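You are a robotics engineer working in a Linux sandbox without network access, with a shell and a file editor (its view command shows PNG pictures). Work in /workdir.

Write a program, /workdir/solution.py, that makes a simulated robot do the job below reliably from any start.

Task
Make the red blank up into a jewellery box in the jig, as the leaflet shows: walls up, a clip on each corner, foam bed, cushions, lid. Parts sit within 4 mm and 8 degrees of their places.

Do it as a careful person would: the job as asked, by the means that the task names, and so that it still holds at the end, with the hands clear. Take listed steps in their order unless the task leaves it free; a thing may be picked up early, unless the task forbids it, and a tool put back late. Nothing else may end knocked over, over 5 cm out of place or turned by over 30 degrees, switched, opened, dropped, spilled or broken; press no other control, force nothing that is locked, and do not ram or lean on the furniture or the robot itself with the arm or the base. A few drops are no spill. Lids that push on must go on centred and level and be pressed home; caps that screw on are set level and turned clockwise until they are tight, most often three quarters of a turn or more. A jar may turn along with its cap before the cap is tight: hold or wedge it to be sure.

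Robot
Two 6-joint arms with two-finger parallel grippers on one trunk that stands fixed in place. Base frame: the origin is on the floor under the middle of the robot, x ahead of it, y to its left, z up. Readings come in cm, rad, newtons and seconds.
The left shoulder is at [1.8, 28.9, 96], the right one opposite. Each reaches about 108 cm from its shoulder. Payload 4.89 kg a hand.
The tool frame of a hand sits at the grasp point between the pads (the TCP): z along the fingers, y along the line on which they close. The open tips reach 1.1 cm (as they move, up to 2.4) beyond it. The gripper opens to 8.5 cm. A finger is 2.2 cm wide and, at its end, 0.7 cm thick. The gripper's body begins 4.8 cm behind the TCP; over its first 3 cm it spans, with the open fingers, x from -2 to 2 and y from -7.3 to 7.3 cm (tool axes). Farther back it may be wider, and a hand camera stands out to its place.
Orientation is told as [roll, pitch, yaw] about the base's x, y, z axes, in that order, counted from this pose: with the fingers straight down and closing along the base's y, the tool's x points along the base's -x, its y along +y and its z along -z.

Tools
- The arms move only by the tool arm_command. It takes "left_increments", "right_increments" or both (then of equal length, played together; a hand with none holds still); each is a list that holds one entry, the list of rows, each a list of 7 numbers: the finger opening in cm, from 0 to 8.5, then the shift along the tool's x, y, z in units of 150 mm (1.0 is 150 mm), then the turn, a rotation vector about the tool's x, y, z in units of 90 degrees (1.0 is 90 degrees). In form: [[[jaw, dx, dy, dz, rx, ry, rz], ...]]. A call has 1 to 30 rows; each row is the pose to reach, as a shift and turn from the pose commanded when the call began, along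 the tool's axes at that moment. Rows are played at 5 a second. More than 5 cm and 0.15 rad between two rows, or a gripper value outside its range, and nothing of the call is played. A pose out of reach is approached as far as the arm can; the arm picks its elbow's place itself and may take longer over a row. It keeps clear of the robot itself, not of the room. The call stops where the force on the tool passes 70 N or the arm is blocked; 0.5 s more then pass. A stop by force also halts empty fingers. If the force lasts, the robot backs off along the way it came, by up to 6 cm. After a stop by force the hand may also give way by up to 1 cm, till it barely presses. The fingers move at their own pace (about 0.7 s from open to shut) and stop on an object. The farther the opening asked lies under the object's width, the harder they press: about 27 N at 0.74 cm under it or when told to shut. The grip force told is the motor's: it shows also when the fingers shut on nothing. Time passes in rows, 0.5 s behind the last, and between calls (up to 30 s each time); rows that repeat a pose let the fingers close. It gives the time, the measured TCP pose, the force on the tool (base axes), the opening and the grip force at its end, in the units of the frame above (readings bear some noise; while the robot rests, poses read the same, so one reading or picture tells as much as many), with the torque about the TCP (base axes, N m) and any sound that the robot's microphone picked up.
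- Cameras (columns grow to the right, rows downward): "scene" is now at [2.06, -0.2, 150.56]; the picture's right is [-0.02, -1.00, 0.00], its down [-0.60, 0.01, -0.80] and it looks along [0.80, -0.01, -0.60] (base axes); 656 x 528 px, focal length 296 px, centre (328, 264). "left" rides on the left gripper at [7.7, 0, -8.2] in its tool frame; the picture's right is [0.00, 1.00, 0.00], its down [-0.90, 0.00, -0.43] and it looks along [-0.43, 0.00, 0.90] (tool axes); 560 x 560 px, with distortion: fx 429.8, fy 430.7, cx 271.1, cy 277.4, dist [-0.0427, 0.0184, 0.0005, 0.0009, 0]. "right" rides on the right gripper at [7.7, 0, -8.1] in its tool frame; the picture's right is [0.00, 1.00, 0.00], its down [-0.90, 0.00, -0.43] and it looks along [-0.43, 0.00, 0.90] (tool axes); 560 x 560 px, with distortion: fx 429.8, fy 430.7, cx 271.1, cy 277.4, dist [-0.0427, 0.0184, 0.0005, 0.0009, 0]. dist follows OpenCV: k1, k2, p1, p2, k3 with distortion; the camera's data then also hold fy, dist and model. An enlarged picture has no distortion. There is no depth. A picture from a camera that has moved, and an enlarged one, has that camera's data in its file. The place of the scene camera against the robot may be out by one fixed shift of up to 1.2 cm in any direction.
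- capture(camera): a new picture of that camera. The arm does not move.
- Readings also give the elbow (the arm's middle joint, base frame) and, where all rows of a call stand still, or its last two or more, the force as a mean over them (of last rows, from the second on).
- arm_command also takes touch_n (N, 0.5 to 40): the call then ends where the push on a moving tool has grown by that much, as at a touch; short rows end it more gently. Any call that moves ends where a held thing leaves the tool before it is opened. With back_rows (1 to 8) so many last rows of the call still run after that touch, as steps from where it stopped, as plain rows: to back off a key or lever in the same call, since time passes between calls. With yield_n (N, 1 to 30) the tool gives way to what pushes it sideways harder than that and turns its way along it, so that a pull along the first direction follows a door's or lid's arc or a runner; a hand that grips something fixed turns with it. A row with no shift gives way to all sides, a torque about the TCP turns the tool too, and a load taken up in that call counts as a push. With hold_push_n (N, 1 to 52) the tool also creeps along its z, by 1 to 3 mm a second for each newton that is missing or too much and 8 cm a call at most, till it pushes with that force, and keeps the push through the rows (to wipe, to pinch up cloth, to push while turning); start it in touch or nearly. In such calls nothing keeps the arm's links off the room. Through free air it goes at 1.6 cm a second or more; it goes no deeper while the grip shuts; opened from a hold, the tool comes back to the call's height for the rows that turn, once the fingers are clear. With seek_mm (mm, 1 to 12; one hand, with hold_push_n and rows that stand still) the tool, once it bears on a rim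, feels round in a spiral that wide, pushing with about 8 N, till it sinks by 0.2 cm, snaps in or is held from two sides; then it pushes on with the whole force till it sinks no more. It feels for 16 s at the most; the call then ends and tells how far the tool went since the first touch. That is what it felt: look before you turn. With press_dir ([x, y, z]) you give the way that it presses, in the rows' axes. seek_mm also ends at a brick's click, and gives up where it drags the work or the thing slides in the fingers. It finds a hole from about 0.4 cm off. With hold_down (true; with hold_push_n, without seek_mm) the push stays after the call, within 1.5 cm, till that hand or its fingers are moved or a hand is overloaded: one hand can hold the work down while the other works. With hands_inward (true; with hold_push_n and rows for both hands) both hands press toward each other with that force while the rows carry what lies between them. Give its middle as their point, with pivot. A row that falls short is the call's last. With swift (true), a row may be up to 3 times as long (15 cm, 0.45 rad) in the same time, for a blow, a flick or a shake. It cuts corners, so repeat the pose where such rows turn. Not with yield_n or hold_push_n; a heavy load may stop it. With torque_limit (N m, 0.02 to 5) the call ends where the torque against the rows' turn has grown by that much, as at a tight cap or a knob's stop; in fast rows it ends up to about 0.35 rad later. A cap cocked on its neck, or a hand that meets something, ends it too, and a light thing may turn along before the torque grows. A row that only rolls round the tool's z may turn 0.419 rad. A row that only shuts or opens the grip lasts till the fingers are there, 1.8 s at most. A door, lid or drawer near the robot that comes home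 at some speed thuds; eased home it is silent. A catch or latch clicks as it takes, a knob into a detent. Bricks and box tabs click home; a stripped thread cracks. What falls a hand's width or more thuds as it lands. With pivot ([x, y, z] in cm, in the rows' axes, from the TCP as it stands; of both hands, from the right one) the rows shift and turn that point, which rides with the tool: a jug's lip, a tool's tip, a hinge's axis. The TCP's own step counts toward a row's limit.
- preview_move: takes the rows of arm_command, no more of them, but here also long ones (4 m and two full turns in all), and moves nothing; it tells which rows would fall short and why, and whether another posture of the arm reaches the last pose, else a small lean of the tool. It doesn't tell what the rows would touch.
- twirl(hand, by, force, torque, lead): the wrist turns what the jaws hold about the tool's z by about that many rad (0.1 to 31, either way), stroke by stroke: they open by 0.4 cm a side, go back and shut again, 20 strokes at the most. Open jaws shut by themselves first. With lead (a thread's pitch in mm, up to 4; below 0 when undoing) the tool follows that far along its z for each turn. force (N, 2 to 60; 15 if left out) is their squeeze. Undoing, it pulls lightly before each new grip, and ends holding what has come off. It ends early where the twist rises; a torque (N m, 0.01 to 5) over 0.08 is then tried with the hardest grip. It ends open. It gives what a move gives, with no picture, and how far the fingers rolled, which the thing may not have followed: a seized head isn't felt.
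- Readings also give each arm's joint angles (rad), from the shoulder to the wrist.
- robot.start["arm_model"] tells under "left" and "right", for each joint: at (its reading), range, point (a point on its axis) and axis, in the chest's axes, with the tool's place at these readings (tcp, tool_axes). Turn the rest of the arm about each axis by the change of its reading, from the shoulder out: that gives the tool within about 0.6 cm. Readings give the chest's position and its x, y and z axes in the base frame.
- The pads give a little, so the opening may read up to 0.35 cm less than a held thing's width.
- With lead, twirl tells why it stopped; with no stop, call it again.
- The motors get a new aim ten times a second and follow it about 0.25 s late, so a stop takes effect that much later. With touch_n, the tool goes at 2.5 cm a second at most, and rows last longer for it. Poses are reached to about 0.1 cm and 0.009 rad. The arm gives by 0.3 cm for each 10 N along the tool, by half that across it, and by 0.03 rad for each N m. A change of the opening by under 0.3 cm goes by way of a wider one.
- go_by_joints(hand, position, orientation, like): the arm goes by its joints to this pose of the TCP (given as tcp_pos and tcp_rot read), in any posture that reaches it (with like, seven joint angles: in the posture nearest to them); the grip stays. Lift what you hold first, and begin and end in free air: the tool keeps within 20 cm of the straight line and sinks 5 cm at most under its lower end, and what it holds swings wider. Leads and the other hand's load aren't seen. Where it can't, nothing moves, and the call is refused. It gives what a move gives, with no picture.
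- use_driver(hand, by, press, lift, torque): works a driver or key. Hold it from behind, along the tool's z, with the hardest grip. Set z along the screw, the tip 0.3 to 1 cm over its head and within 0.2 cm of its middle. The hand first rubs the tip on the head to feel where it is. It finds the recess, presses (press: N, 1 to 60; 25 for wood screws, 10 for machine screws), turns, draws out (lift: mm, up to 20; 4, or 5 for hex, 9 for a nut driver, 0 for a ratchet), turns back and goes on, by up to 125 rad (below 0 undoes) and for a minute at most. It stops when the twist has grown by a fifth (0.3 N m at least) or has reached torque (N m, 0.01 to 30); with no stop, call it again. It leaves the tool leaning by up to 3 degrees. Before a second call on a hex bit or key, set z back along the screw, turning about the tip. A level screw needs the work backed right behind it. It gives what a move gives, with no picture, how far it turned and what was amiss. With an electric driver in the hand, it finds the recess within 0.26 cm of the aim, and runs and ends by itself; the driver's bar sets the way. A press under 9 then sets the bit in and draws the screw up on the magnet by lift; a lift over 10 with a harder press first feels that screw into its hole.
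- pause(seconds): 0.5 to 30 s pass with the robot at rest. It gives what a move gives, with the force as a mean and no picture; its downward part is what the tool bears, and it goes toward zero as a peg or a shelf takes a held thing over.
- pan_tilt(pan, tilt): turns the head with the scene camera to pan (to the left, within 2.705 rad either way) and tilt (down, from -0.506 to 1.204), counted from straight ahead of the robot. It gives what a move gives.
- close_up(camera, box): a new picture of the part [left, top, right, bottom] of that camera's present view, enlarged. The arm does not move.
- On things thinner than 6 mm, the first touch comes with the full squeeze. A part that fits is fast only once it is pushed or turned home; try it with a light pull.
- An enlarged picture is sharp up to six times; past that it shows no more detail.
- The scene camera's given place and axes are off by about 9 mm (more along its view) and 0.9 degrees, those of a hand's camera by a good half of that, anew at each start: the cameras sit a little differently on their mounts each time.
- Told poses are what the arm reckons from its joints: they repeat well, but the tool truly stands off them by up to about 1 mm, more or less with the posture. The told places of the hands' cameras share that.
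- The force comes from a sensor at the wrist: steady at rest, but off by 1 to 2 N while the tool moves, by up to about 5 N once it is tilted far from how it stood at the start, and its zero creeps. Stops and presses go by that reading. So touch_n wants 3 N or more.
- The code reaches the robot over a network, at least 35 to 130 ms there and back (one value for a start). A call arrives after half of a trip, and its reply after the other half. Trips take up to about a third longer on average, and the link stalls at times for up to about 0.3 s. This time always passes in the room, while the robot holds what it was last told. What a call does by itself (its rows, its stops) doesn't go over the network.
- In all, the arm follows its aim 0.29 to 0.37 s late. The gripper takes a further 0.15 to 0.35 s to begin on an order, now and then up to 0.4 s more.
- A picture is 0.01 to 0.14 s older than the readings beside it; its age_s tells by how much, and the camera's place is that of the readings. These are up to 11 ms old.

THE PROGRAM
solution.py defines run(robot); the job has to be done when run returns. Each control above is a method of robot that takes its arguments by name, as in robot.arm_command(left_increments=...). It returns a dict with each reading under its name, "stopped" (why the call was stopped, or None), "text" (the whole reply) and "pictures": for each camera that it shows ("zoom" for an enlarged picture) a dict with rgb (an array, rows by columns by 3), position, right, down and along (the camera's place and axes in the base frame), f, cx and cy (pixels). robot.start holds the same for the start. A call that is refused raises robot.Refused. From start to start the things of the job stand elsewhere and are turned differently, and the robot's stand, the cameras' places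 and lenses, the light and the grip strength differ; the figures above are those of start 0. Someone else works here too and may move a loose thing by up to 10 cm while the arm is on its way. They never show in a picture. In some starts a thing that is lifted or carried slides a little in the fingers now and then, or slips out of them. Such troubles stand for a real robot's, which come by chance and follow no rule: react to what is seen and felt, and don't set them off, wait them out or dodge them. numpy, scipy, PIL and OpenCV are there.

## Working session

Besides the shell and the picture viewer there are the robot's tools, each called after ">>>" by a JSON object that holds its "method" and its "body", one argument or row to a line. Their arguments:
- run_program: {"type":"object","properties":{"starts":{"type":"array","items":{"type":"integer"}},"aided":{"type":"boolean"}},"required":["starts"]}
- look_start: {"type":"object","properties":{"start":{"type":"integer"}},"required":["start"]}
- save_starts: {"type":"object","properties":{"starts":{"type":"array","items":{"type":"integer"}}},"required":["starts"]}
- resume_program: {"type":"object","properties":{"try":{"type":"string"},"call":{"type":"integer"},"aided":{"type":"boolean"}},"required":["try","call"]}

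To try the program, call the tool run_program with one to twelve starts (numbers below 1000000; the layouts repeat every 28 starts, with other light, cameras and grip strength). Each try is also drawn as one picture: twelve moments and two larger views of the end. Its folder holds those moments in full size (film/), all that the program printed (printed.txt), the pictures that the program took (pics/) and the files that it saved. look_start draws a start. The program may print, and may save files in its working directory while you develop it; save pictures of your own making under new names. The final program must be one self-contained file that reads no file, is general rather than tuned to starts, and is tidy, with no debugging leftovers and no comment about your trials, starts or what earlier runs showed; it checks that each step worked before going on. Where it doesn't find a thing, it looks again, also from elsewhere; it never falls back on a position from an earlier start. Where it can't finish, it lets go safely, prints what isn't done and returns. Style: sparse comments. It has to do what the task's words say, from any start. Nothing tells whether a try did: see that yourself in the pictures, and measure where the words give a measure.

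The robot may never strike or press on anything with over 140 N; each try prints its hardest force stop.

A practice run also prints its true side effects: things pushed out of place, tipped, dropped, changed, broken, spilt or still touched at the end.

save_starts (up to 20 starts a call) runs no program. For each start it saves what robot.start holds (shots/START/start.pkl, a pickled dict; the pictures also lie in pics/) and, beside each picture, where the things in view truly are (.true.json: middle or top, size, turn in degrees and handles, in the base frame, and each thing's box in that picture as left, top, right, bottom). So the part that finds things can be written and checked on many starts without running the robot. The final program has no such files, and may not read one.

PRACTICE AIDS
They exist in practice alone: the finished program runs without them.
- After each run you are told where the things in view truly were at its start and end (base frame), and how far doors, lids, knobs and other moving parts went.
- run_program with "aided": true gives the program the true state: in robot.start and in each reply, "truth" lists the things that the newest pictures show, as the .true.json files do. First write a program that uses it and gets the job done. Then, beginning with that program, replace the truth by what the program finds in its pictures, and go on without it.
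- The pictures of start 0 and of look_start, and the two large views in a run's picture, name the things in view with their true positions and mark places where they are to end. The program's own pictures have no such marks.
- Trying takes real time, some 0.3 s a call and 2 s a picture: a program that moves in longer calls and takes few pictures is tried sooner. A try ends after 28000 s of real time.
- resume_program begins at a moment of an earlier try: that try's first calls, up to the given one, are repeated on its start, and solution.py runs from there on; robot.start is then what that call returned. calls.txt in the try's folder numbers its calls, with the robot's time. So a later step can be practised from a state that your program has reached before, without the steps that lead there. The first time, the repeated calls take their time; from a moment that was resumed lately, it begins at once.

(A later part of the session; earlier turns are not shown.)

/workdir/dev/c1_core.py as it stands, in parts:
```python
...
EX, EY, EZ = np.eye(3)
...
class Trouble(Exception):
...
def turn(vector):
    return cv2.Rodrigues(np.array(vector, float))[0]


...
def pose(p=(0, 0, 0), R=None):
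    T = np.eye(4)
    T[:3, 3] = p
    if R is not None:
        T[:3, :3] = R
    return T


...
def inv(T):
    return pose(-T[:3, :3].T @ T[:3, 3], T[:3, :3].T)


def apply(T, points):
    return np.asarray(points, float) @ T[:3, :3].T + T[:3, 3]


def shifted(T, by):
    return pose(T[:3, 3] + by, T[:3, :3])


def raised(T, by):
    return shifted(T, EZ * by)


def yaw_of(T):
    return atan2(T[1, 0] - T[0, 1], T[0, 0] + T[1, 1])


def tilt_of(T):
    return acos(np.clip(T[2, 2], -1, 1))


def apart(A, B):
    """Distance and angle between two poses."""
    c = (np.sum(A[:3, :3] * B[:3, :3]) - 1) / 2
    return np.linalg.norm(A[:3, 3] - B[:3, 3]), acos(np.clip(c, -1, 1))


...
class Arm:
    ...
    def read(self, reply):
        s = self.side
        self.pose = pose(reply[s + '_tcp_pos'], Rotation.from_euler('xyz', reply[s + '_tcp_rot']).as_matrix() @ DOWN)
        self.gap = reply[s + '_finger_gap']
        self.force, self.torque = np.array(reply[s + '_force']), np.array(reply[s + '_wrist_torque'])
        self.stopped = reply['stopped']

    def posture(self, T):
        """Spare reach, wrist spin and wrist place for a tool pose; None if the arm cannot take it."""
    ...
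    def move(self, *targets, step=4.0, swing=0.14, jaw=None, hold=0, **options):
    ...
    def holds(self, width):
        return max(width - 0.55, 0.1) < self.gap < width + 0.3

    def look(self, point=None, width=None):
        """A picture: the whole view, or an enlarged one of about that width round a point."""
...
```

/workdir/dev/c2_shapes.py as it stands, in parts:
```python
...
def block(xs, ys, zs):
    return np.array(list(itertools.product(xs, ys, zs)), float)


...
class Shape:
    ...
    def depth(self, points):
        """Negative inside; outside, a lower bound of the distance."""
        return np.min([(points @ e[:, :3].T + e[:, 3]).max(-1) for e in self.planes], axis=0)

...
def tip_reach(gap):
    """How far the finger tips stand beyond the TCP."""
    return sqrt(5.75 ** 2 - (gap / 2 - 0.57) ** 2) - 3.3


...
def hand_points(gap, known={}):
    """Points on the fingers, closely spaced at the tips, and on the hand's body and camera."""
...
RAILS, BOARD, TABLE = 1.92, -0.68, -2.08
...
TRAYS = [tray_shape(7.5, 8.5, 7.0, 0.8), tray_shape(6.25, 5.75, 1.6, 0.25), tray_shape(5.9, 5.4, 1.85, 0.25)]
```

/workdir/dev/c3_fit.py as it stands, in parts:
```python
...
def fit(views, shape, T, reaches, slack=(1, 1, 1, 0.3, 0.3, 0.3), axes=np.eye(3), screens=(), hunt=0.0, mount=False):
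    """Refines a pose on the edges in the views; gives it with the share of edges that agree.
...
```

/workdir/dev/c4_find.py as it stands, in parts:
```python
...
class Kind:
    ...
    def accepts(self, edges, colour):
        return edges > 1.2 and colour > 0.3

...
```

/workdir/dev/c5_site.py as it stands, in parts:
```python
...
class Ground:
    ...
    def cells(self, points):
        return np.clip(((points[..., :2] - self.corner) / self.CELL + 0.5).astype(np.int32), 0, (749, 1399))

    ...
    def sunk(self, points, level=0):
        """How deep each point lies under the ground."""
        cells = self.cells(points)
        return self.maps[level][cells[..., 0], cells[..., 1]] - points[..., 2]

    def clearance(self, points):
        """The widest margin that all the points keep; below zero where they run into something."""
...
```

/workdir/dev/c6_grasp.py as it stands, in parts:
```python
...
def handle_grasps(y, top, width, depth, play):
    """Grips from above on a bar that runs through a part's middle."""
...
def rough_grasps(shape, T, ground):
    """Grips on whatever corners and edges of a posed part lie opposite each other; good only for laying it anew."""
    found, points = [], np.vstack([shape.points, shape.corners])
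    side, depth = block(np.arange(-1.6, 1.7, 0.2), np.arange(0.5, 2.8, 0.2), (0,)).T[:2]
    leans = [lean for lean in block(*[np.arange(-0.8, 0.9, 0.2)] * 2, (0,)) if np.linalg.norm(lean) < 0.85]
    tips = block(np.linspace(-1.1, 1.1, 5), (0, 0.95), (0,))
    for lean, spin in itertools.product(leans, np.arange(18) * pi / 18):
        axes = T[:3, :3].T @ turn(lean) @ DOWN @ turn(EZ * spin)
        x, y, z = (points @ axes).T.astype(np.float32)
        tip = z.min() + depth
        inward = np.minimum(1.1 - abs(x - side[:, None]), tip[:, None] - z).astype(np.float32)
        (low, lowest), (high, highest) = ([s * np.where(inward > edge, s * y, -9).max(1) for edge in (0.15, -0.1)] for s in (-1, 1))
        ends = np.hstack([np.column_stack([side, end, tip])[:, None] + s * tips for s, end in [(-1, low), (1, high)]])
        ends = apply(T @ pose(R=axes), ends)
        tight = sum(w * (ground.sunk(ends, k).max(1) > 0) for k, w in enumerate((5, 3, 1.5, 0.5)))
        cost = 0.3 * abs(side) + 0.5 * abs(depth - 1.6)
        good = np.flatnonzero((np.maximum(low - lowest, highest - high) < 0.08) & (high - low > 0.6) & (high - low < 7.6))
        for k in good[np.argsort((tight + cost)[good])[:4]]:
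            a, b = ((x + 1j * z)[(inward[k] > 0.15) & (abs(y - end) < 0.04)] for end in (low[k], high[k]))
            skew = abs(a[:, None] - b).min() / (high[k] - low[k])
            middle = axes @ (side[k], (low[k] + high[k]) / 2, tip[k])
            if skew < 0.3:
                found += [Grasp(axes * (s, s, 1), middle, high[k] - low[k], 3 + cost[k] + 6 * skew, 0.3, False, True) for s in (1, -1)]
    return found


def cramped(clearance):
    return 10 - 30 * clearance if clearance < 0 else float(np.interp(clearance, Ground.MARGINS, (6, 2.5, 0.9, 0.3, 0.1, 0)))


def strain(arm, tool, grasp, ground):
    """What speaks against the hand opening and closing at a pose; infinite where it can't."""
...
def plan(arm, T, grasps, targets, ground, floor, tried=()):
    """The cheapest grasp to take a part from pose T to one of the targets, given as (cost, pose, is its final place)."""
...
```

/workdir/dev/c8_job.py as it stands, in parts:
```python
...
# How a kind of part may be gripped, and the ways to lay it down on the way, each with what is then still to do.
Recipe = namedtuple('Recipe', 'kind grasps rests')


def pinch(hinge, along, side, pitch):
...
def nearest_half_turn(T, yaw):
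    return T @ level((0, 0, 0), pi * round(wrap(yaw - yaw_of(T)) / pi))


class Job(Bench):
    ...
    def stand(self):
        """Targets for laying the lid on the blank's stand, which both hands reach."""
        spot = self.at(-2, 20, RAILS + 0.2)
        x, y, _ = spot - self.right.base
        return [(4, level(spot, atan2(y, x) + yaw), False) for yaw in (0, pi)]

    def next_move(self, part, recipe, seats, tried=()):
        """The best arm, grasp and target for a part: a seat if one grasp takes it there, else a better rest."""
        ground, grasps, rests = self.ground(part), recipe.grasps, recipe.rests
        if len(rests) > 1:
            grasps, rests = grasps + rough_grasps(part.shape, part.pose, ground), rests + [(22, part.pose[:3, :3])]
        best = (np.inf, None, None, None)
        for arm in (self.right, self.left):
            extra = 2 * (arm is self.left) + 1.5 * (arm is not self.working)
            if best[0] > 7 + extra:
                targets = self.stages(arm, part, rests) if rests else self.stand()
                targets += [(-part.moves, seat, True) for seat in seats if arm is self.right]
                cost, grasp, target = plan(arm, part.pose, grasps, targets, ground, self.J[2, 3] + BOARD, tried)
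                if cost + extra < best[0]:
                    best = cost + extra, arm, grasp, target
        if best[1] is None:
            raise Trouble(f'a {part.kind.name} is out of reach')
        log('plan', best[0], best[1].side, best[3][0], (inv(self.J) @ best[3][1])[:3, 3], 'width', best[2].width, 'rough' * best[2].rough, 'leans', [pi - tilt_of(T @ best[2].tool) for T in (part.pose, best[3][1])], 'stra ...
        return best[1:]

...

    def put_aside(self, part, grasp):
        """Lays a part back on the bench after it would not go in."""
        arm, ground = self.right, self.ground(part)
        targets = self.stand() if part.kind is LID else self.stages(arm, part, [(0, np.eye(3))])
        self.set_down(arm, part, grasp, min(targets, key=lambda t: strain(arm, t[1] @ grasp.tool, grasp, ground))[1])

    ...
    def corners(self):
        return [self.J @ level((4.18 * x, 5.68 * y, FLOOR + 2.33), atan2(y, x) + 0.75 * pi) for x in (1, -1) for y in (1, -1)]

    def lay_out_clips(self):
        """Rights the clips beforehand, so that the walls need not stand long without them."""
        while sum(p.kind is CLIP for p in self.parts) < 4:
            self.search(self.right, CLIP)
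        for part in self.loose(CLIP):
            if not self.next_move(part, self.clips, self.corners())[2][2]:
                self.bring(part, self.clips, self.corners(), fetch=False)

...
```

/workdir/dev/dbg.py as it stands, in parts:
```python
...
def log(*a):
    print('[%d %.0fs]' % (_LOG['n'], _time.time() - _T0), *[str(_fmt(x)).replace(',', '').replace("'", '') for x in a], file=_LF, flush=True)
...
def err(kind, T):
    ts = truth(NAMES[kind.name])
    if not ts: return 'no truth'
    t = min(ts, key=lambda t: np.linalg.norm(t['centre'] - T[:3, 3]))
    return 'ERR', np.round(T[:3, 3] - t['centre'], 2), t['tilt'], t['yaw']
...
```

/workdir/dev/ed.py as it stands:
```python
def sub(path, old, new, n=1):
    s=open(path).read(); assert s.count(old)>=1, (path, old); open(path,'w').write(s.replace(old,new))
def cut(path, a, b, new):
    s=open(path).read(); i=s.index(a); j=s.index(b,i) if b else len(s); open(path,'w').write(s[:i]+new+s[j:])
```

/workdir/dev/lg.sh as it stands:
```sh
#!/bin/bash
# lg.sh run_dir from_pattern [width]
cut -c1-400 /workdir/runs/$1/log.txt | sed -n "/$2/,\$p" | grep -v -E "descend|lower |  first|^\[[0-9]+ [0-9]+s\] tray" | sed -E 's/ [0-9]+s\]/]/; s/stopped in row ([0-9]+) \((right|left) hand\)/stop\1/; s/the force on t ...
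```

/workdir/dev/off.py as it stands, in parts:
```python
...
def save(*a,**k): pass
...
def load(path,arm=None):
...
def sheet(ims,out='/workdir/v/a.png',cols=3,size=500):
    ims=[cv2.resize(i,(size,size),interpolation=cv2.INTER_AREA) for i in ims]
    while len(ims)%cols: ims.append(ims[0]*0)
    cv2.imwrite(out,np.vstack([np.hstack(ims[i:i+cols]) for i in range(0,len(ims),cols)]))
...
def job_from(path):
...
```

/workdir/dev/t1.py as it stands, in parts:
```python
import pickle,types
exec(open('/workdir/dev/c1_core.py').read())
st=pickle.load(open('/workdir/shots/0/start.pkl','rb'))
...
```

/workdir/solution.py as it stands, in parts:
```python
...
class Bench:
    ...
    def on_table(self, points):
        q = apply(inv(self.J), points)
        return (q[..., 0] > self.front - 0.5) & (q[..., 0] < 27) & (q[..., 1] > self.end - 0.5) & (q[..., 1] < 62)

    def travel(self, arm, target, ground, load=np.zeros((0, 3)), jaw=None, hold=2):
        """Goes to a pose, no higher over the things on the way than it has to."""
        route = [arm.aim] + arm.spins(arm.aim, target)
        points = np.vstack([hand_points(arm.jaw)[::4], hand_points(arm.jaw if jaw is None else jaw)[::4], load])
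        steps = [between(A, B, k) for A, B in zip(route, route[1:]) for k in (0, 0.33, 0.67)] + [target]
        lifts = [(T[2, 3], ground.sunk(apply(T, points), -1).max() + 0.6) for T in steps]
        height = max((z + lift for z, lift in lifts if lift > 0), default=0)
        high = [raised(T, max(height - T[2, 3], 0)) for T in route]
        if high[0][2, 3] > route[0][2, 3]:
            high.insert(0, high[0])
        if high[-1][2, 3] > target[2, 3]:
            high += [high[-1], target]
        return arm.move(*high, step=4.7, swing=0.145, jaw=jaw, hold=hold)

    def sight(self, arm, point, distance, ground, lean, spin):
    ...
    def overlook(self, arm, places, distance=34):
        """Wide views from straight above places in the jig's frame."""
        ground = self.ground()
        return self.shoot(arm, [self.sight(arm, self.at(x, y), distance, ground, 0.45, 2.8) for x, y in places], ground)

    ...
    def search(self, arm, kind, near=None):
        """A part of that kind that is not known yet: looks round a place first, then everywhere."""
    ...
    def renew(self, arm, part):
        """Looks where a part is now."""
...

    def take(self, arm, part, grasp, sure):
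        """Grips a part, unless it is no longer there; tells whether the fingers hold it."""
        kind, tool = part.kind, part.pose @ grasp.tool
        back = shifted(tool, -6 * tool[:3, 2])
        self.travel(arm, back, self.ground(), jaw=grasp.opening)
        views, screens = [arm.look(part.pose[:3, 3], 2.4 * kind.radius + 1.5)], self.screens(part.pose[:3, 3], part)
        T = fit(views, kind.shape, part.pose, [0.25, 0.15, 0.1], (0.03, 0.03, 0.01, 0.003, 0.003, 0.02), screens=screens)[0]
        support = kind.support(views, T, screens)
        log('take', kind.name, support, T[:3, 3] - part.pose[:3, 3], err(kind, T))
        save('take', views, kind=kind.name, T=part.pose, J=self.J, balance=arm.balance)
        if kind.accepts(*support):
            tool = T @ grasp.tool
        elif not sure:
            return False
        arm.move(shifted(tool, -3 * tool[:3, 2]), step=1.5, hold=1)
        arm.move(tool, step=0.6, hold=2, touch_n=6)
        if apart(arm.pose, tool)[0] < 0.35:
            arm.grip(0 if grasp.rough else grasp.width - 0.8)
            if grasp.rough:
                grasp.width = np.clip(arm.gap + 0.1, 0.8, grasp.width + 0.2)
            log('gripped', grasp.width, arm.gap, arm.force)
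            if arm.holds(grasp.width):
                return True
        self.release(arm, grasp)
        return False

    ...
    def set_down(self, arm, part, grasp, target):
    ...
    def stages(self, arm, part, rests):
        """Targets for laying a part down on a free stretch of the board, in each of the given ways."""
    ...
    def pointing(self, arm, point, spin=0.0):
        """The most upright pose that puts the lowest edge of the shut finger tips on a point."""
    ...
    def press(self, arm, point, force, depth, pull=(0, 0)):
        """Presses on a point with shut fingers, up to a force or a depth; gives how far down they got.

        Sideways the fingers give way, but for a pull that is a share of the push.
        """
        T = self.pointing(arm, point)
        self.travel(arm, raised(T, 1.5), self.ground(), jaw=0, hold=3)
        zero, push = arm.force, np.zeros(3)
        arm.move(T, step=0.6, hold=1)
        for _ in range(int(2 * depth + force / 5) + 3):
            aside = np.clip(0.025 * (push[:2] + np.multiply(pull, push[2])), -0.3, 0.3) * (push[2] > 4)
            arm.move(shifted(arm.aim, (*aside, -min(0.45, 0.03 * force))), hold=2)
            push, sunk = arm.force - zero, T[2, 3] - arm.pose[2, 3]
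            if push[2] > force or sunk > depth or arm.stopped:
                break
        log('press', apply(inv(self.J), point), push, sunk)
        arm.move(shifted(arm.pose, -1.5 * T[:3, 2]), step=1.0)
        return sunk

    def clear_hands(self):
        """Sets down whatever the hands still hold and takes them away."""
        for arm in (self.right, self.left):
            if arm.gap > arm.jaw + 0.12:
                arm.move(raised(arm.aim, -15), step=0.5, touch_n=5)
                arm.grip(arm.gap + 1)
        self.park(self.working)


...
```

View /workdir/runs/023_start131/film.png

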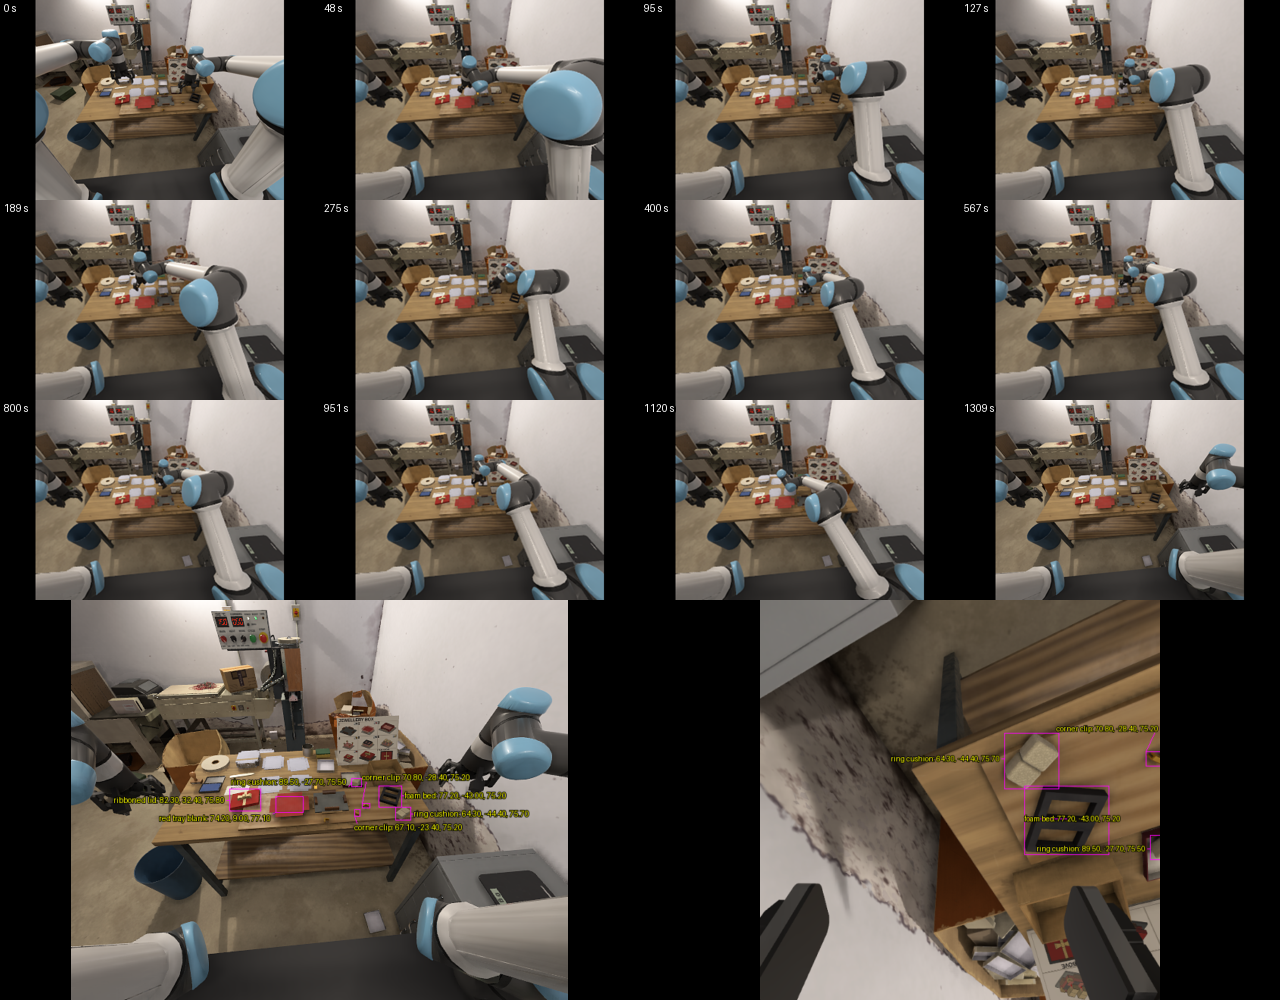

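```bash
cd /workdir/dev; ./lg.sh 023_start131 "^\[298" 170 | grep -E "plan|gripped|right|FAIL" | head -50; sed -n '510,517p' ../runs/023_start125/calls.txt | cut -c1-300; grep -c . ../runs/023_start125/calls.txt; ls ../runs/023_start125 | head -5;  ls ../runs/023_start125/pics | tail -3
```

```text
[298] gripped 0.72 0.72 [-0.5 -0.2 0.9]
[310] plan -5.12 right -6 [4.18 -5.68 2.65] width 0.72  leans [0.01 0.0] strains [0.10 0.11]
[310] plan 27.61 right 22.04 [-8.0 -24.0 -0.16] width 3.42 rough leans [0.4 0.4] strains [1.03 0.30]
[316] plan 27.63 right 22.04 [-8.0 -24.0 -0.16] width 3.42 rough leans [0.4 0.4] strains [1.03 0.30]
[328] plan 27.62 right 22.04 [-8.0 -24.0 -0.16] width 3.42 rough leans [0.4 0.4] strains [1.03 0.30]
[341] plan 28.54 right 22.02 [-10.0 9.0 -0.16] width 3.38 rough leans [0.2 0.2] strains [0.96 0.31]
[354] plan 31.65 right 22.04 [-8.0 -24.0 -0.15] width 3.44 rough leans [0.6 0.6] strains [2.57 0.31]
[367] plan 29.35 right 22.03 [-10.0 9.0 -0.16] width 1.66 rough leans [0.56 0.56] strains [1.03 0.00]
[379] plan 29.88 right 22.03 [-10.0 9.0 -0.16] width 1.68 rough leans [0.28 0.28] strains [3.01 0.00]
[391] plan 32.29 right 22.02 [-10.0 9.0 -0.16] width 3.39 rough leans [0.2 0.2] strains [1.57 0.31]
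[404] plan 33.65 right 22.03 [-10.0 9.0 -0.15] width 3.35 rough leans [0.2 0.2] strains [3.33 0.31]
[417] plan 32.85 right 22.03 [-10.0 9.0 -0.16] width 1.71 rough leans [0.56 0.56] strains [2.62 0.00]
[429] plan 34.81 right 22.04 [-8.0 -24.0 -0.16] width 3.44 rough leans [0.6 0.6] strains [2.57 0.31]
[441] plan 35.06 right 22.02 [-10.0 9.0 -0.15] width 1.66 rough leans [0.56 0.56] strains [1.03 0.00]
[453] plan 32.98 right 22.02 [-10.0 9.0 -0.15] width 1.62 rough leans [0.28 0.28] strains [3.03 0.00]
[465] plan 36.75 right 22.04 [-8.0 -24.0 -0.16] width 3.42 rough leans [0.4 0.4] strains [1.03 0.30]
[478] plan 36.04 right 22.02 [-10.0 9.0 -0.16] width 1.94 rough leans [0.72 0.72] strains [3.21 0.10]
[484] FAILED Traceback (most recent call last):
510 1172.4 s close_up
511 1181.6 s arm_command
512 1181.7 s close_up
513 1183.0 s arm_command
514 1185.3 s arm_command
515 1187.0 s arm_command
516 1188.5 s arm_command
517 1192.8 s arm_command
663
0013_cal.pkl
0038_survey.pkl
0044_inspect.pkl
0050_inspect.pkl
0056_inspect.pkl
713_zoom.png
715_zoom.json
715_zoom.png
```

```bash
cd /workdir/dev; cat > t81.py <<'E'
exec(open('off.py').read())
ims=[]
for a in sys.argv[2:]:
    f=glob.glob('/workdir/runs/%s/%s_*.pkl'%(sys.argv[1],a))[0]
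    d=load(f)
    ims+=[v.rgb[...,::-1] for v in d['views']]
sheet(ims,size=420)
E
python t81.py 023_start131 0112 0125 0068
```

```text
(no output)
```

View /workdir/v/a.png

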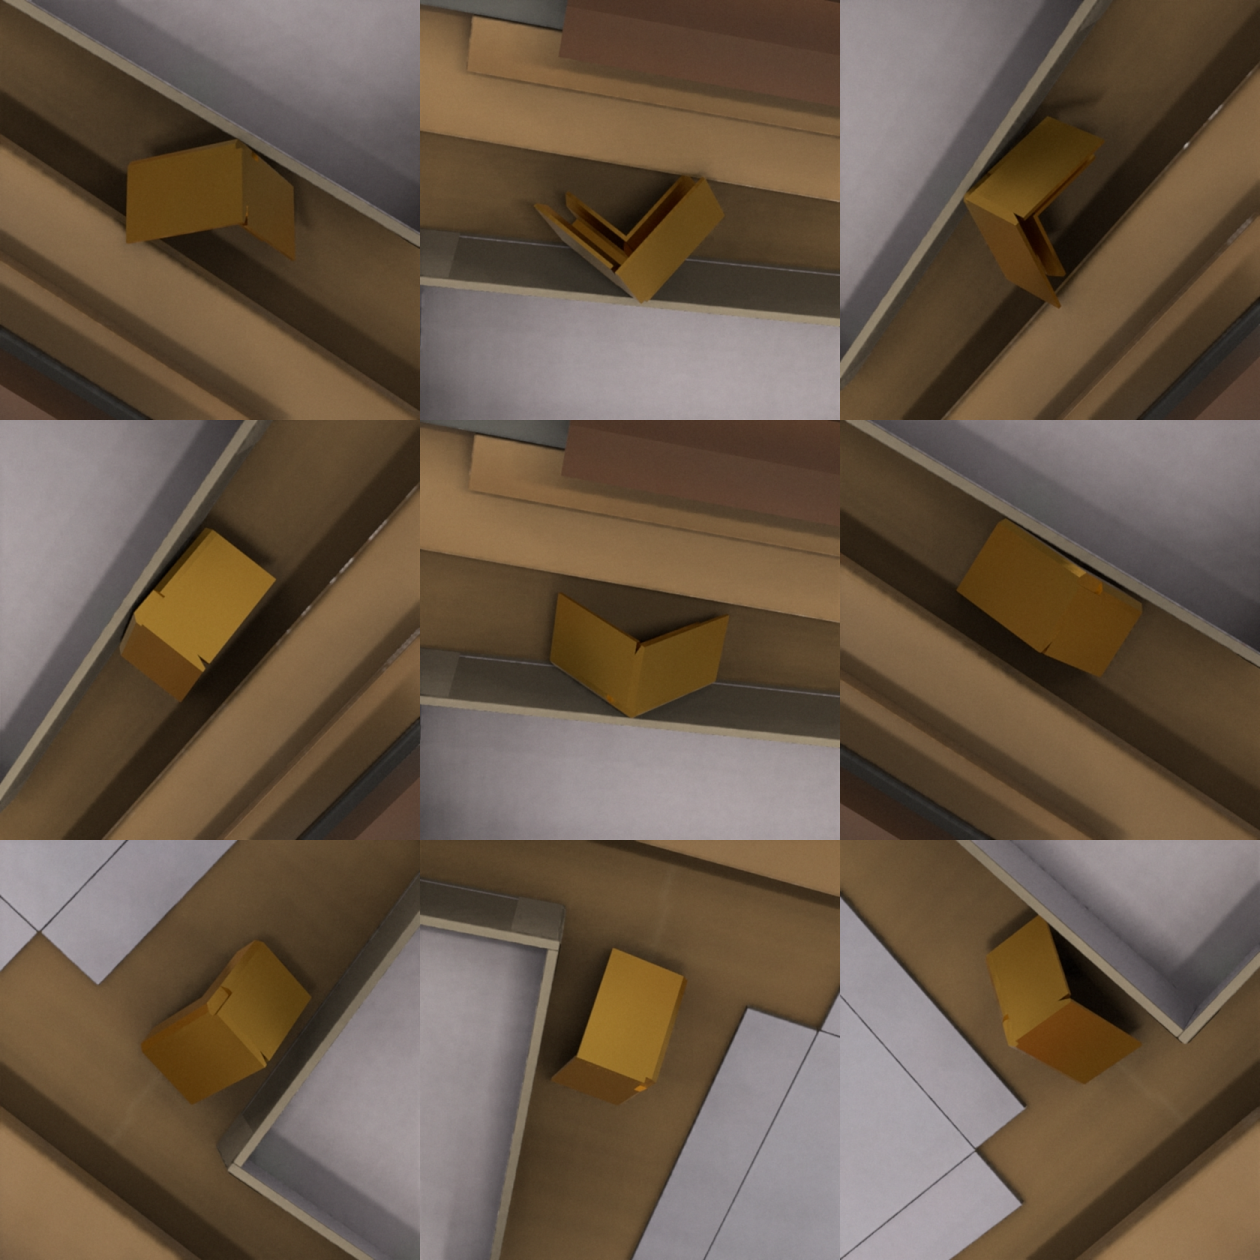

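```bash
cd /workdir/dev; cat > t82.py <<'E'
exec(open('off.py').read())
for r in sorted(glob.glob('/workdir/runs/02[23]*')):
    out=[]
    for f in sorted(glob.glob(r+'/*.ckp')):
        j=job_from(f); a=j.right
        out.append('%s %.2f/%.3f'%(f.split('_')[-1][:4],*apart(a.aim,a.pose)))
    print(r[-8:],*out)
E
python t82.py; grep -h -E "descend" ../runs/023_start125/log.txt | cut -c1-100;  grep -h -E "right \[|ASTRAY" ../runs/023_start125/log.txt | cut -c1-200
```

```text
start112 surv 0.05/0.005 wall 0.06/0.003 clip 0.07/0.002 foam 0.06/0.005 cush 0.06/0.003 lid. 0.06/0.004
start116 surv 0.09/0.003 wall 0.07/0.004 clip 0.09/0.007 foam 0.04/0.006 cush 0.04/0.004 lid. 0.08/0.006
start120 surv 0.08/0.001 wall 0.17/0.004 clip 0.03/0.009 foam 0.09/0.006 cush 0.06/0.005 lid. 0.08/0.004
start123 surv 0.06/0.001 wall 0.11/0.002 clip 0.02/0.005 foam 0.03/0.006 cush 0.06/0.002 lid. 0.09/0.002
start124 surv 0.07/0.004 wall 0.17/0.009 clip 0.13/0.003 foam 0.05/0.006 cush 0.04/0.006 lid. 0.17/0.003
start128 surv 0.13/0.003 wall 0.20/0.002 clip 0.09/0.004 foam 0.03/0.005 cush 0.04/0.004 lid. 0.05/0.004
start113 surv 0.03/0.004 wall 0.13/0.006 clip 0.07/0.003 foam 0.09/0.002 cush 0.04/0.007 lid. 0.12/0.007
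start114 surv 0.02/0.002 wall 0.17/0.006 clip 0.10/0.009 foam 0.07/0.001 cush 0.01/0.002 lid. 0.16/0.004
start115 surv 0.07/0.003 wall 0.13/0.005 clip 0.06/0.003 foam 0.04/0.003 cush 0.05/0.002 lid. 0.10/0.003
start119 surv 0.05/0.001 wall 0.15/0.005 clip 0.05/0.005 foam 0.06/0.009 cush 0.08/0.004 lid. 0.08/0.010
start122 surv 0.04/0.002 wall 0.13/0.005 clip 0.03/0.002 foam 0.03/0.001 cush 0.03/0.005 lid. 0.14/0.005
start125 surv 0.05/0.002 wall 0.15/0.002 clip 0.08/0.007 foam 0.06/0.004 cush 0.09/0.001
start129 surv 0.08/0.003 wall 0.04/0.005 clip 0.05/0.002 foam 0.11/0.007 cush 0.06/0.004 lid. 0.07/0.006
start131 surv 0.09/0.002
start133 surv 0.03/0.003 wall 0.25/0.006 clip 0.11/0.003 foam 0.05/0.007 cush 0.11/0.005 lid. 0.08/0.009
start136 surv 0.10/0.004 wall 0.10/0.009 clip 0.09/0.008 foam 0.05/0.003 cush 0.05/0.005 lid. 0.11/0.004
start138 surv 0.08/0.004 wall 0.11/0.001 clip 0.05/0.009 foam 0.06/0.004 cush 0.08/0.005 lid. 0.06/0.003
start139 surv 0.09/0.002 wall 0.24/0.005 clip 0.02/0.005 foam 0.09/0.006 cush 0.06/0.004 lid. 0.09/0.003
[258 845s]    descend [0.046 0.033 -0.102] 0.001
[292 939s]    descend [0.022 -0.009 0.036] 0.004
[326 1027s]    descend [0.02 0.019 -0.024] 0.006
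[379 1163s]    descend [-0.069 -0.077 -0.112] 0.01
[414 1244s]    descend [0.089 -0.01 0.037] 0.008
[442 1330s]    descend [0.03 -0.001 -0.002] 0.007
[470 1407s]    descend [-0.013 0.01 -0.03] 0.003
[358 1108s]    right [69.59 6.82 83.87] [0.084 0.234 -1.262] F [0.7 -1.8 -0.7] gap 0.0 23.2 stopped in row 8 (right hand): the held thing left the tool; the commanded pose is now the meas []
```

```bash
cd /workdir/dev; cat > t83.py <<'E'
exec(open('off.py').read())
gs=handle_grasps(EY, 2.0, 2.2, 1.6, 0.8)
for f in sorted(glob.glob('/workdir/runs/02[23]*/*_take.pkl')):
    d=pickle.load(open(f,'rb'))
    if d['kind']!='lid' or d['views'][0]['side']!='right': continue
    H=d['views'][0]['hand']
    backs=[shifted(d['T']@g.tool,-6*(d['T']@g.tool)[:3,2]) for g in gs]
    B=min(backs,key=lambda B:apart(B,H)[1])
    print(f[14:31],(H-B)[:3,3],'%.3f'%apart(B,H)[1],H[:3,3])
E
python t83.py; cat ../runs/023_start125/calls.txt | sed -n '480,512p' | tr '\n' ';'; ls ../runs/023_start125/ | grep -v -E "pkl|ckp"
```

```text
022_start112/0519 [ 0.01  -0.031 -0.013] 0.004 [83.08  7.64 86.1 ]
022_start116/0535 [-0.082  0.069 -0.077] 0.004 [77.46 17.16 86.  ]
022_start120/0518 [0.086 0.059 0.256] 0.004 [83.01  7.83 86.3 ]
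022_start123/0520 [-0.008 -0.017 -0.076] 0.001 [68.18 28.77 83.05]
022_start124/0503 [ 0.019  0.01  -0.039] 0.004 [82.32 12.12 85.97]
022_start128/0519 [ 0.086 -0.018  0.095] 0.003 [77.62 17.12 86.12]
023_start113/0535 [0.003 0.002 0.037] 0.003 [84.24 -1.55 86.08]
023_start114/0458 [0.088 0.073 0.263] 0.005 [78.67  8.28 86.34]
023_start115/0473 [ 0.002 -0.018  0.046] 0.003 [67.19 31.12 84.69]
023_start119/0491 [-0.195 -0.038 -0.025] 0.004 [74.18 23.07 84.57]
023_start122/0510 [-0.178  0.149  0.092] 0.008 [82.34 12.39 86.08]
023_start125/0512 [-0.277  0.139 -0.117] 0.006 [77.38 17.23 85.95]
023_start125/0524 [-0.31   0.211 -0.148] 0.008 [77.34 17.32 85.85]
023_start125/0536 [-0.305  0.151 -0.071] 0.007 [75.27 15.59 85.11]
023_start125/0548 [-0.333  0.171 -0.095] 0.006 [77.3  17.26 85.92]
023_start125/0560 [-0.367  0.101 -0.108] 0.010 [75.19 15.52 85.  ]
023_start125/0572 [-0.356  0.178 -0.151] 0.006 [77.28 17.28 85.87]
023_start125/0584 [-0.354  0.107 -0.095] 0.008 [75.22 15.56 85.07]
023_start125/0596 [-0.373  0.132 -0.111] 0.008 [77.81 17.71 86.01]
023_start125/0608 [-0.381  0.154 -0.11 ] 0.007 [76.19 16.39 85.6 ]
023_start125/0646 [-0.371  0.18  -0.11 ] 0.009 [77.21 17.35 85.9 ]
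023_start125/0658 [-0.341  0.094 -0.146] 0.005 [75.22 15.58 85.03]
023_start129/0521 [-0.006 -0.049 -0.035] 0.003 [78.12 12.5  86.11]
023_start133/0455 [-0.001  0.015  0.087] 0.004 [84.25 -1.36 86.12]
023_start136/0537 [ 0.028 -0.062  0.027] 0.006 [77.72 17.11 86.13]
023_start138/0505 [ 0.06  -0.04  -0.028] 0.001 [78.07 12.38 86.14]
023_start139/0605 [-0.019  0.055 -0.041] 0.005 [83.78  3.31 86.13]
480 1087.8 s arm_command;481 1087.9 s close_up;482 1093.4 s arm_command;483 1093.4 s close_up;484 1099.9 s arm_command;485 1104.0 s arm_command;486 1104.0 s close_up;487 1108.7 s arm_command;488 1108.7 s close_up;489 1114.2 s arm_command;490 1114.3 s close_up;491 1124.2 s arm_command;492 1127.3 s arm_command;493 1127.4 s close_up;494 1129.0 s arm_command;495 1131.3 s arm_command;496 1133.6 s arm_command;497 1140.4 s arm_command;498 1143.9 s arm_command;499 1144.0 s close_up;500 1145.3 s arm_command;501 1147.2 s arm_command;502 1149.3 s arm_command;503 1150.8 s arm_command;504 1157.9 s arm_command;505 1163.0 s arm_command;506 1163.1 s close_up;507 1167.6 s arm_command;508 1167.8 s close_up;509 1172.3 s arm_command;510 1172.4 s close_up;511 1181.6 s arm_command;512 1181.7 s close_up;calls.txt
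film
film.png
log.txt
pics
printed.txt
solution.py
```

```bash
cd /workdir/dev; cat > t84.py <<'E'
import re,glob,sys
for f in sorted(glob.glob('/workdir/runs/%s/log.txt'%sys.argv[1])):
    L=[re.sub(r' \d+s\]',']',l.rstrip()) for l in open(f)]
    if 'start131' in f: continue
    for i,l in enumerate(L):
        m=re.search(r'plan (\S+) (\w+) (\S+) .*width (\S+) (rough)? ?leans \[(\S+) (\S+)\] strains \[(\S+) (\S+)\]',l)
        if not m or not any('take' in x for x in L[i+1:i+2]): continue
        if not (m[5] or float(m[8])>2): continue
        t=re.search(r'take (\w+).*\] (\d+) \S+\]$',L[i+1])
        nxt=[]
        for x in L[i+2:i+8]:
            if 'inspect' in x:
                q=re.search(r'\] (\d+) \S+\]$',x); nxt.append('->tilt '+(q[1] if q else '?')); break
            if 'gripped' in x: nxt.append(x[x.index('gripped'):])
            if 'left the tool' in x: nxt.append('LOST')
            if 'touch' in x: nxt.append('touch')
        print(f[14:26],l[:6],t and t[1],t and t[2],'cost',m[1],'rest',m[3],'w',m[4],m[5] or '','lean',m[6],'strain',m[8],*nxt)
E
python t84.py '02[23]*'
```

```text
022_start112 [452]  cushion 33 cost 8.449 rest 4.0 w 6.956 rough lean 0.283 strain 0.445 gripped 7.156 7.18 [-0.2 0.0 -0.2] ->tilt 0
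022_start116 [113]  clip 90 cost 17.63 rest 13.01 w 1.319 rough lean 0.4 strain 0.394 gripped 1.43 1.33 [0.5 0.9 0.2] ->tilt 90
022_start120 [112]  clip 90 cost 21.55 rest 16.006 w 1.64 rough lean 0.721 strain 0.364 ->tilt 90
022_start120 [120]  clip 90 cost 21.589 rest 16.006 w 1.65 rough lean 0.721 strain 0.364 gripped 1.79 1.69 [-1.1 0.4 1.0] ->tilt 90
022_start123 [112]  clip 0 cost 11.016 rest 4.0 w 0.746 rough lean 0.566 strain 0.948 gripped 0.8 0.0 [0.2 0.5 2.3] ->tilt 0
022_start123 [125]  clip 0 cost 11.515 rest 4.0 w 0.738 rough lean 0.8 strain 1.144 gripped 0.8 0.0 [-0.4 0.8 2.7] ->tilt 0
022_start123 [139]  clip 0 cost 10.242 rest 4.0 w 0.727 rough lean 0.632 strain 0.314 gripped 0.8 0.0 [0.5 -0.5 1.6] ->tilt 0
022_start123 [152]  clip 0 cost 12.039 rest 4.0 w 0.756 rough lean 0.721 strain 0.927 gripped 0.8 0.0 [-0.7 -1.2 3.0] ->tilt 0
022_start123 [165]  clip 0 cost 14.892 rest 4.0 w 0.801 rough lean 0.721 strain 2.589 gripped 0.82 0.72 [1.3 -0.2 1.2] ->tilt 0
022_start124 [118]  clip 180 cost 22.5 rest 14.816 w 0.72  lean 0.524 strain 3.222 gripped 0.72 0.73 [-1.5 0.8 -0.2] ->tilt 90
023_start122 [125]  clip 90 cost 21.614 rest 16.001 w 1.616 rough lean 0.632 strain 0.364 gripped 1.75 1.65 [0.2 -0.1 -0.7] ->tilt 90
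023_start125 [594]  lid 0 cost 9.718 rest -1 w 2.2  lean 0.17 strain 2.519 ->tilt 0
023_start133 [112]  clip 41 cost 11.666 rest 4.0 w 0.747 rough lean 0.283 strain 0.366 gripped 0.86 0.76 [1.2 0.7 2.9] ->tilt 0
023_start136 [112]  clip 90 cost 21.6 rest 16.016 w 1.618 rough lean 0.6 strain 0.329 ->tilt 90
023_start136 [120]  clip 90 cost 21.633 rest 16.016 w 1.628 rough lean 0.6 strain 0.329 gripped 1.75 1.65 [0.9 -1.5 1.0] ->tilt 90
023_start139 [510]  cushion 0 cost 7.761 rest 0 w 3.6  lean 0.245 strain 3.106 gripped 3.6 3.56 [0.6 0.9 1.1] LOST ->tilt 9
```

```bash
cd /workdir/dev; python - <<'E'
exec(open('ed.py').read())
# rebase after travel
sub('c7_bench.py','''    def travel(self, arm, target, ground, load=np.zeros((0, 3)), jaw=None, hold=2):''','''    def travel(self, arm, target, ground, load=np.zeros((0, 3)), jaw=None, hold=2):''')
sub('c7_bench.py','''        return arm.move(*high, step=4.7, swing=0.145, jaw=jaw, hold=hold)
''','''        arrived = arm.move(*high, step=4.7, swing=0.145, jaw=jaw, hold=hold)
        # Rows are relative, so small errors would add up unless the aim is reset at rest.
        log('   travel', *apart(arm.aim, arm.pose)) if apart(arm.aim, arm.pose)[0] > 0.3 else None
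        arm.aim = arm.pose
        return arrived
''')
sub('c1_core.py','''        return max(width - 0.55, 0.1) < self.gap < width + 0.3
''','''        return max(width - 0.55, 0.1) < self.gap < 1.03 * width + 0.13
''')
sub('c7_bench.py','''            if grasp.rough:
                grasp.width = np.clip(arm.gap + 0.1, 0.8, grasp.width + 0.2)
''','')
# bite of rough grasps
sub('c6_grasp.py','''        (low, lowest), (high, highest) = ([s * np.where(inward > edge, s * y, -9).max(1) for edge in (0.15, -0.1)] for s in (-1, 1))
''','''        lows, highs = (np.array([s * np.where(inward > bite, s * y, -9).max(1) for bite in (-0.1, 0.15, 0.3, 0.45)]) for s in (-1, 1))
        low, high, missed = lows[1], highs[1], np.maximum(lows - lows[0], highs[0] - highs) > 0.08
''')
sub('c6_grasp.py','''        cost = 0.3 * abs(side) + 0.5 * abs(depth - 1.6)
        good = np.flatnonzero((np.maximum(low - lowest, highest - high) < 0.08) & (high - low > 0.6) & (high - low < 7.6))
''','''        cost = 0.3 * abs(side) + 0.5 * abs(depth - 1.6) + 3 * missed[2] + 1.5 * missed[3]
        good = np.flatnonzero(~missed[1] & (high - low > 0.6) & (high - low < 7.6))
''')
sub('c7_bench.py','''    def clear_hands(self):''','''    def nudge(self, arm, part):
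        """Pushes a part out of a tight spot with the shut fingers; tells whether there was a way to."""
        ground, around, body = self.ground(part), self.ground(), apply(part.pose, part.shape.corners)
        foot = np.array([*part.pose[:2, 3], body[:, 2].min() + 0.2])
        crowd = cv2.GaussianBlur(np.clip(ground.maps[-2] - foot[2] - 0.3, 0, 2.5), (0, 0), 1.5 / ground.CELL)
        lengths, options = np.arange(0, 9, 0.25), []
        for way in (turn(EZ * k * pi / 24) @ self.J[:3, 0] for k in range(48)):
            line = foot + lengths[:, None] * way
            free = np.cumprod((abs(ground.sunk(line, -2) - 0.1) < 0.5) & self.on_table(line + 4 * way))
            gain = (crowd[tuple(ground.cells(foot))] - crowd[tuple(ground.cells(line).T)] - 0.025 * lengths) * free
            if gain.max() < 0.2:
                continue
            length = lengths[gain.argmax()]
            for height, spin in itertools.product((0.3, 0.7), np.arange(-3, 3) * pi / 6):
                T = self.pointing(arm, foot + height * EZ, spin)
                if T is not None:
                    tips = apply(T, block((-1.1, 1.1), (-0.8, 0.8), (tip_reach(0), tip_reach(0) - 1)))
                    aside = np.cross(EZ, way)
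                    T = shifted(T, way * ((body @ way).min() - (tips @ way).max() - 0.5) + aside * ((foot - tips[::2].mean(0)) @ aside))
                    hand = apply(T, hand_points(0))
                    room = min(around.clearance(hand), *(ground.clearance(hand + s * way) for s in np.linspace(0, length + 0.5, 6)))
                    if room > 0 and arm.posture(shifted(T, (length + 0.5) * way)):
                        options.append((gain.max() - 0.2 * cramped(room) - 0.3 * height, T, way, length, room))
        if not options:
            return False
        _, T, way, length, room = max(options, key=lambda option: option[0])
        log('nudge', _, way, length, room, pi - tilt_of(T), (inv(self.J) @ T)[:3, 3])
        self.travel(arm, raised(T, 3), around, jaw=0)
        if arm.move(T, step=0.5, hold=1, touch_n=4):
            arm.move(shifted(T, (length + 0.5) * way), step=0.3, hold=1, touch_n=5)
            part.pose = shifted(part.pose, max((arm.pose - T)[:3, 3] @ way - 0.5, 0) * way)
        arm.move(shifted(raised(arm.aim, 3), -0.3 * way), step=0.8)
        return True

    def review_trays(self, arm, point):
        """Looks again at the trays that the hand may have shifted near a point."""
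        for k, (shape, T) in enumerate(self.fixed):
            if shape in TRAYS and shape.depth(apply(inv(T), point)) < 3.5:
                x, y, _ = apply(inv(self.J), T[:3, 3])
                views = self.overlook(arm, [(x - 3, y - 4), (x - 3, y + 4)], 30)
                if views:
                    T, agree = fit(views, shape, T, [0.4, 0.3, 0.25, 0.2], (1, 1, 0.01, 0.001, 0.001, 0.1), hunt=1.5)
                    log('tray again', agree, (T - self.fixed[k][1])[:3, 3], yaw_of(T) - yaw_of(self.fixed[k][1]))
                    save('tray', views, T=T, old=self.fixed[k][1], k=TRAYS.index(shape))
                    if agree > 0.3:
                        self.fixed[k] = shape, T

    def clear_hands(self):''')
sub('c7_bench.py','''                return T
        raise Trouble('the box is out of reach')
''','''                return T
''')
sub('c7_bench.py','''        T = self.pointing(arm, point)
        self.travel''','''        T = self.pointing(arm, point)
        if T is None:
            raise Trouble('the jig is out of reach')
        self.travel''')
cut('c8_job.py','        best = (np.inf, None, None, None)','    def put_aside','''        best = Move(np.inf, None, None, None, False, np.inf)
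        for arm in (self.right, self.left):
            extra = 2 * (arm is self.left) + 1.5 * (arm is not self.working)
            if best.cost > 7 + extra:
                targets = self.stages(arm, part, rests) if rests else self.stand()
                targets += [(-part.moves, seat, True) for seat in seats if arm is self.right]
                cost, grasp, target = plan(arm, part.pose, grasps, targets, ground, self.J[2, 3] + BOARD, tried)
                if cost + extra < best.cost:
                    best = Move(cost + extra, arm, grasp, *target[1:], grasp.cost + strain(arm, part.pose @ grasp.tool, grasp, ground))
        if best.arm: log('plan', best.cost, best.arm.side, best.final, (inv(self.J) @ best.target)[:3, 3], 'width', best.grasp.width, 'rough' * best.grasp.rough, 'leans', [pi - tilt_of(T @ best.grasp.tool) for T in (part.pose, best.target)], 'strains', [strain(best.arm, T @ best.grasp.tool, best.grasp, ground) for T in (part.pose, best.target)], 'risk', best.risk)
        return best

    def bring(self, part, recipe, seats, fetch=True):
        """Lays a part down anew until one grasp takes it to a seat; with fetch, grips it then."""
        tried, before, arm, nudges = [], None, None, 0
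        for _ in range(20):
            self.renew(arm or (self.left if apply(inv(self.J), part.pose[:3, 3])[1] > 23 else self.right), part)
            _, arm, grasp, target, final, risk = self.next_move(part, recipe, seats, tried)
            point = part.pose[:3, 3]
            if risk + 2 * len(tried) > 6 and nudges < 4 and self.nudge(self.working, part):
                self.review_trays(self.working, point)
                tried, nudges = [], nudges + 1
                continue
            if arm is None:
                break
            if final and not fetch:
                return
            if arm is not self.working:
                continue
            sure, before = before is not None and apart(before, part.pose)[0] < 0.2, part.pose
            tool = self.approach(arm, part, grasp, sure)
            if tool is None:
                continue
            if not self.take(arm, tool, grasp):
                tried.append(tool)
                self.review_trays(arm, point)
            elif final:
                return grasp, target
            else:
                self.set_down(arm, part, grasp, target)
                tried, arm, part.moves = [], None, part.moves + 1
        raise Trouble(f'a {part.kind.name} could not be picked up')

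''')
sub('c8_job.py','''Recipe = namedtuple('Recipe', 'kind grasps rests')
''','''Recipe = namedtuple('Recipe', 'kind grasps rests')
Move = namedtuple('Move', 'cost arm grasp target final risk')
''')
sub('c8_job.py','''            if not self.next_move(part, self.clips, self.corners())[2][2]:
''','''            move = self.next_move(part, self.clips, self.corners())
            if not move.final or move.risk > 6:
''')
cut('c7_bench.py','    def take(self','        arm.move(shifted(tool, -3 * tool[:3, 2]), step=1.5, hold=1)','''    def approach(self, arm, part, grasp, sure):
        """Brings the open hand before a part; gives the pose to grip it at, or None if it is no longer there."""
        kind, tool = part.kind, part.pose @ grasp.tool
        self.travel(arm, shifted(tool, -6 * tool[:3, 2]), self.ground(), jaw=grasp.opening)
        views, screens = [arm.look(part.pose[:3, 3], 2.4 * kind.radius + 1.5)], self.screens(part.pose[:3, 3], part)
        T = fit(views, kind.shape, part.pose, [0.25, 0.15, 0.1], (0.03, 0.03, 0.01, 0.003, 0.003, 0.02), screens=screens)[0]
        support = kind.support(views, T, screens)
        log('take', kind.name, support, T[:3, 3] - part.pose[:3, 3], err(kind, T))
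        save('take', views, kind=kind.name, T=part.pose, J=self.J, balance=arm.balance)
        if kind.accepts(*support):
            return T @ grasp.tool
        return tool if sure else None

    def take(self, arm, tool, grasp):
        """Grips at a pose; tells whether the fingers hold the part and nothing else."""
''')
E
cat t78.py
```

```text
exec(open('off.py').read())
CG=clip_grasps(); clip_grasps=lambda: CG
cush=Recipe(CUSHION, cushion_grasps(), [(4, np.eye(3)), (13, turn(EY * pi / 2)), (13, turn(-EY * pi / 2))])
bed=Recipe(BED, handle_grasps(EX, 0.8, 1.8, 1.2, 0.8), [(4, np.eye(3))]); lid=Recipe(LID, handle_grasps(EY, 2.0, 2.2, 1.6, 0.8), [])
def log(*a): pass
def settle(p,T):
    com=(np.array([-.35,-.35,.15]) if p.kind is CLIP else np.zeros(3)); C=p.shape.corners-com
    z0=(apply(T,p.shape.corners)[:,2]).min(); R=T[:3,:3]
    for st in (0.05,0.01,0.002):
        for _ in range(200):
            c=[turn(st*np.array([cos(a),sin(a),0]))@R for a in np.arange(24)*pi/12]+[R]
            k=int(np.argmax([(C@r[2]).min() for r in c]))
            if k==24: break
            R=c[k]
    return pose((T[0,3],T[1,3],z0-(p.shape.corners@R[2]).min()),R)
def seq(b,n,p,r,seats,fetch=True):
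    p0=p.pose[2,:3].copy(); out=[]; where=(p.pose[:3,3]-b.J[:3,3]).round(1); tl=round(np.degrees(tilt_of(p.pose))); worst=0; t0=time.time(); tg=None
    for k in range(6):
        b.working=b.left if apply(inv(b.J),p.pose[:3,3])[1]>23 else b.right
        try: arm,g,(c,tg,final)=b.next_move(p,r,seats)
        except Trouble as e: out.append(str(e)); worst=99; break
        gr=b.ground(p); s=[strain(arm,T@g.tool,g,gr) for T in (p.pose,tg)]
        out.append('%s%s w%.1f c%d l%.1f/%.1f s%.1f/%.1f'%(arm.side[0],'*'*g.rough,g.width,c,pi-tilt_of(p.pose@g.tool),pi-tilt_of(tg@g.tool),*s))
        worst=max(worst,s[0],s[1]-3*final)
        if final: break
        p.pose=settle(p,tg); p.moves+=1
    if worst>2.4 or len(out)>2 or '*' in ''.join(out): print(n,p.kind.name,where,tl,p0.round(1),' | '.join(out),'%.0fs'%(time.time()-t0),flush=True)
    if fetch and tg is not None: p.pose=tg; p.fitted=True
    return [s for s in seats if tg is None or apart(s,tg)[0]>1]
L=layouts()
sel=[int(x) for x in sys.argv[2:]] or list(L)
for n in sel[int(sys.argv[1])::2]:
    b=job_from(L[n]); P=lambda k:[p for p in b.parts if p.kind is k]
    bl=P(BLANK)[0]; bl.shape=BLANK.shape; bl.pose=b.J@level((-2,20.5,2.0))
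    for p in P(CLIP): seq(b,n,p,b.clips,b.corners(),False)
    bl.shape,bl.pose=BOX,b.J@level((0,0,FLOOR-0.1)); seats=b.corners()
    for p in P(CLIP): seats=seq(b,n,p,b.clips,seats)
    mid=lambda h,y: level(b.J[:3,3]+EZ*h,y)
    for p in P(BED): seq(b,n,p,bed,[mid(FLOOR+0.8,s*pi/2) for s in (1,-1)])
    seats=[mid(FLOOR,pi/2)@level((2.75*s,0,1.35),y) for s in (1,-1) for y in (0,pi)]
    for p in P(CUSHION): seats=seq(b,n,p,cush,seats)
    for p in P(LID): seq(b,n,p,lid,[mid(FLOOR+3.33,s*pi/2) for s in (1,-1)])
```

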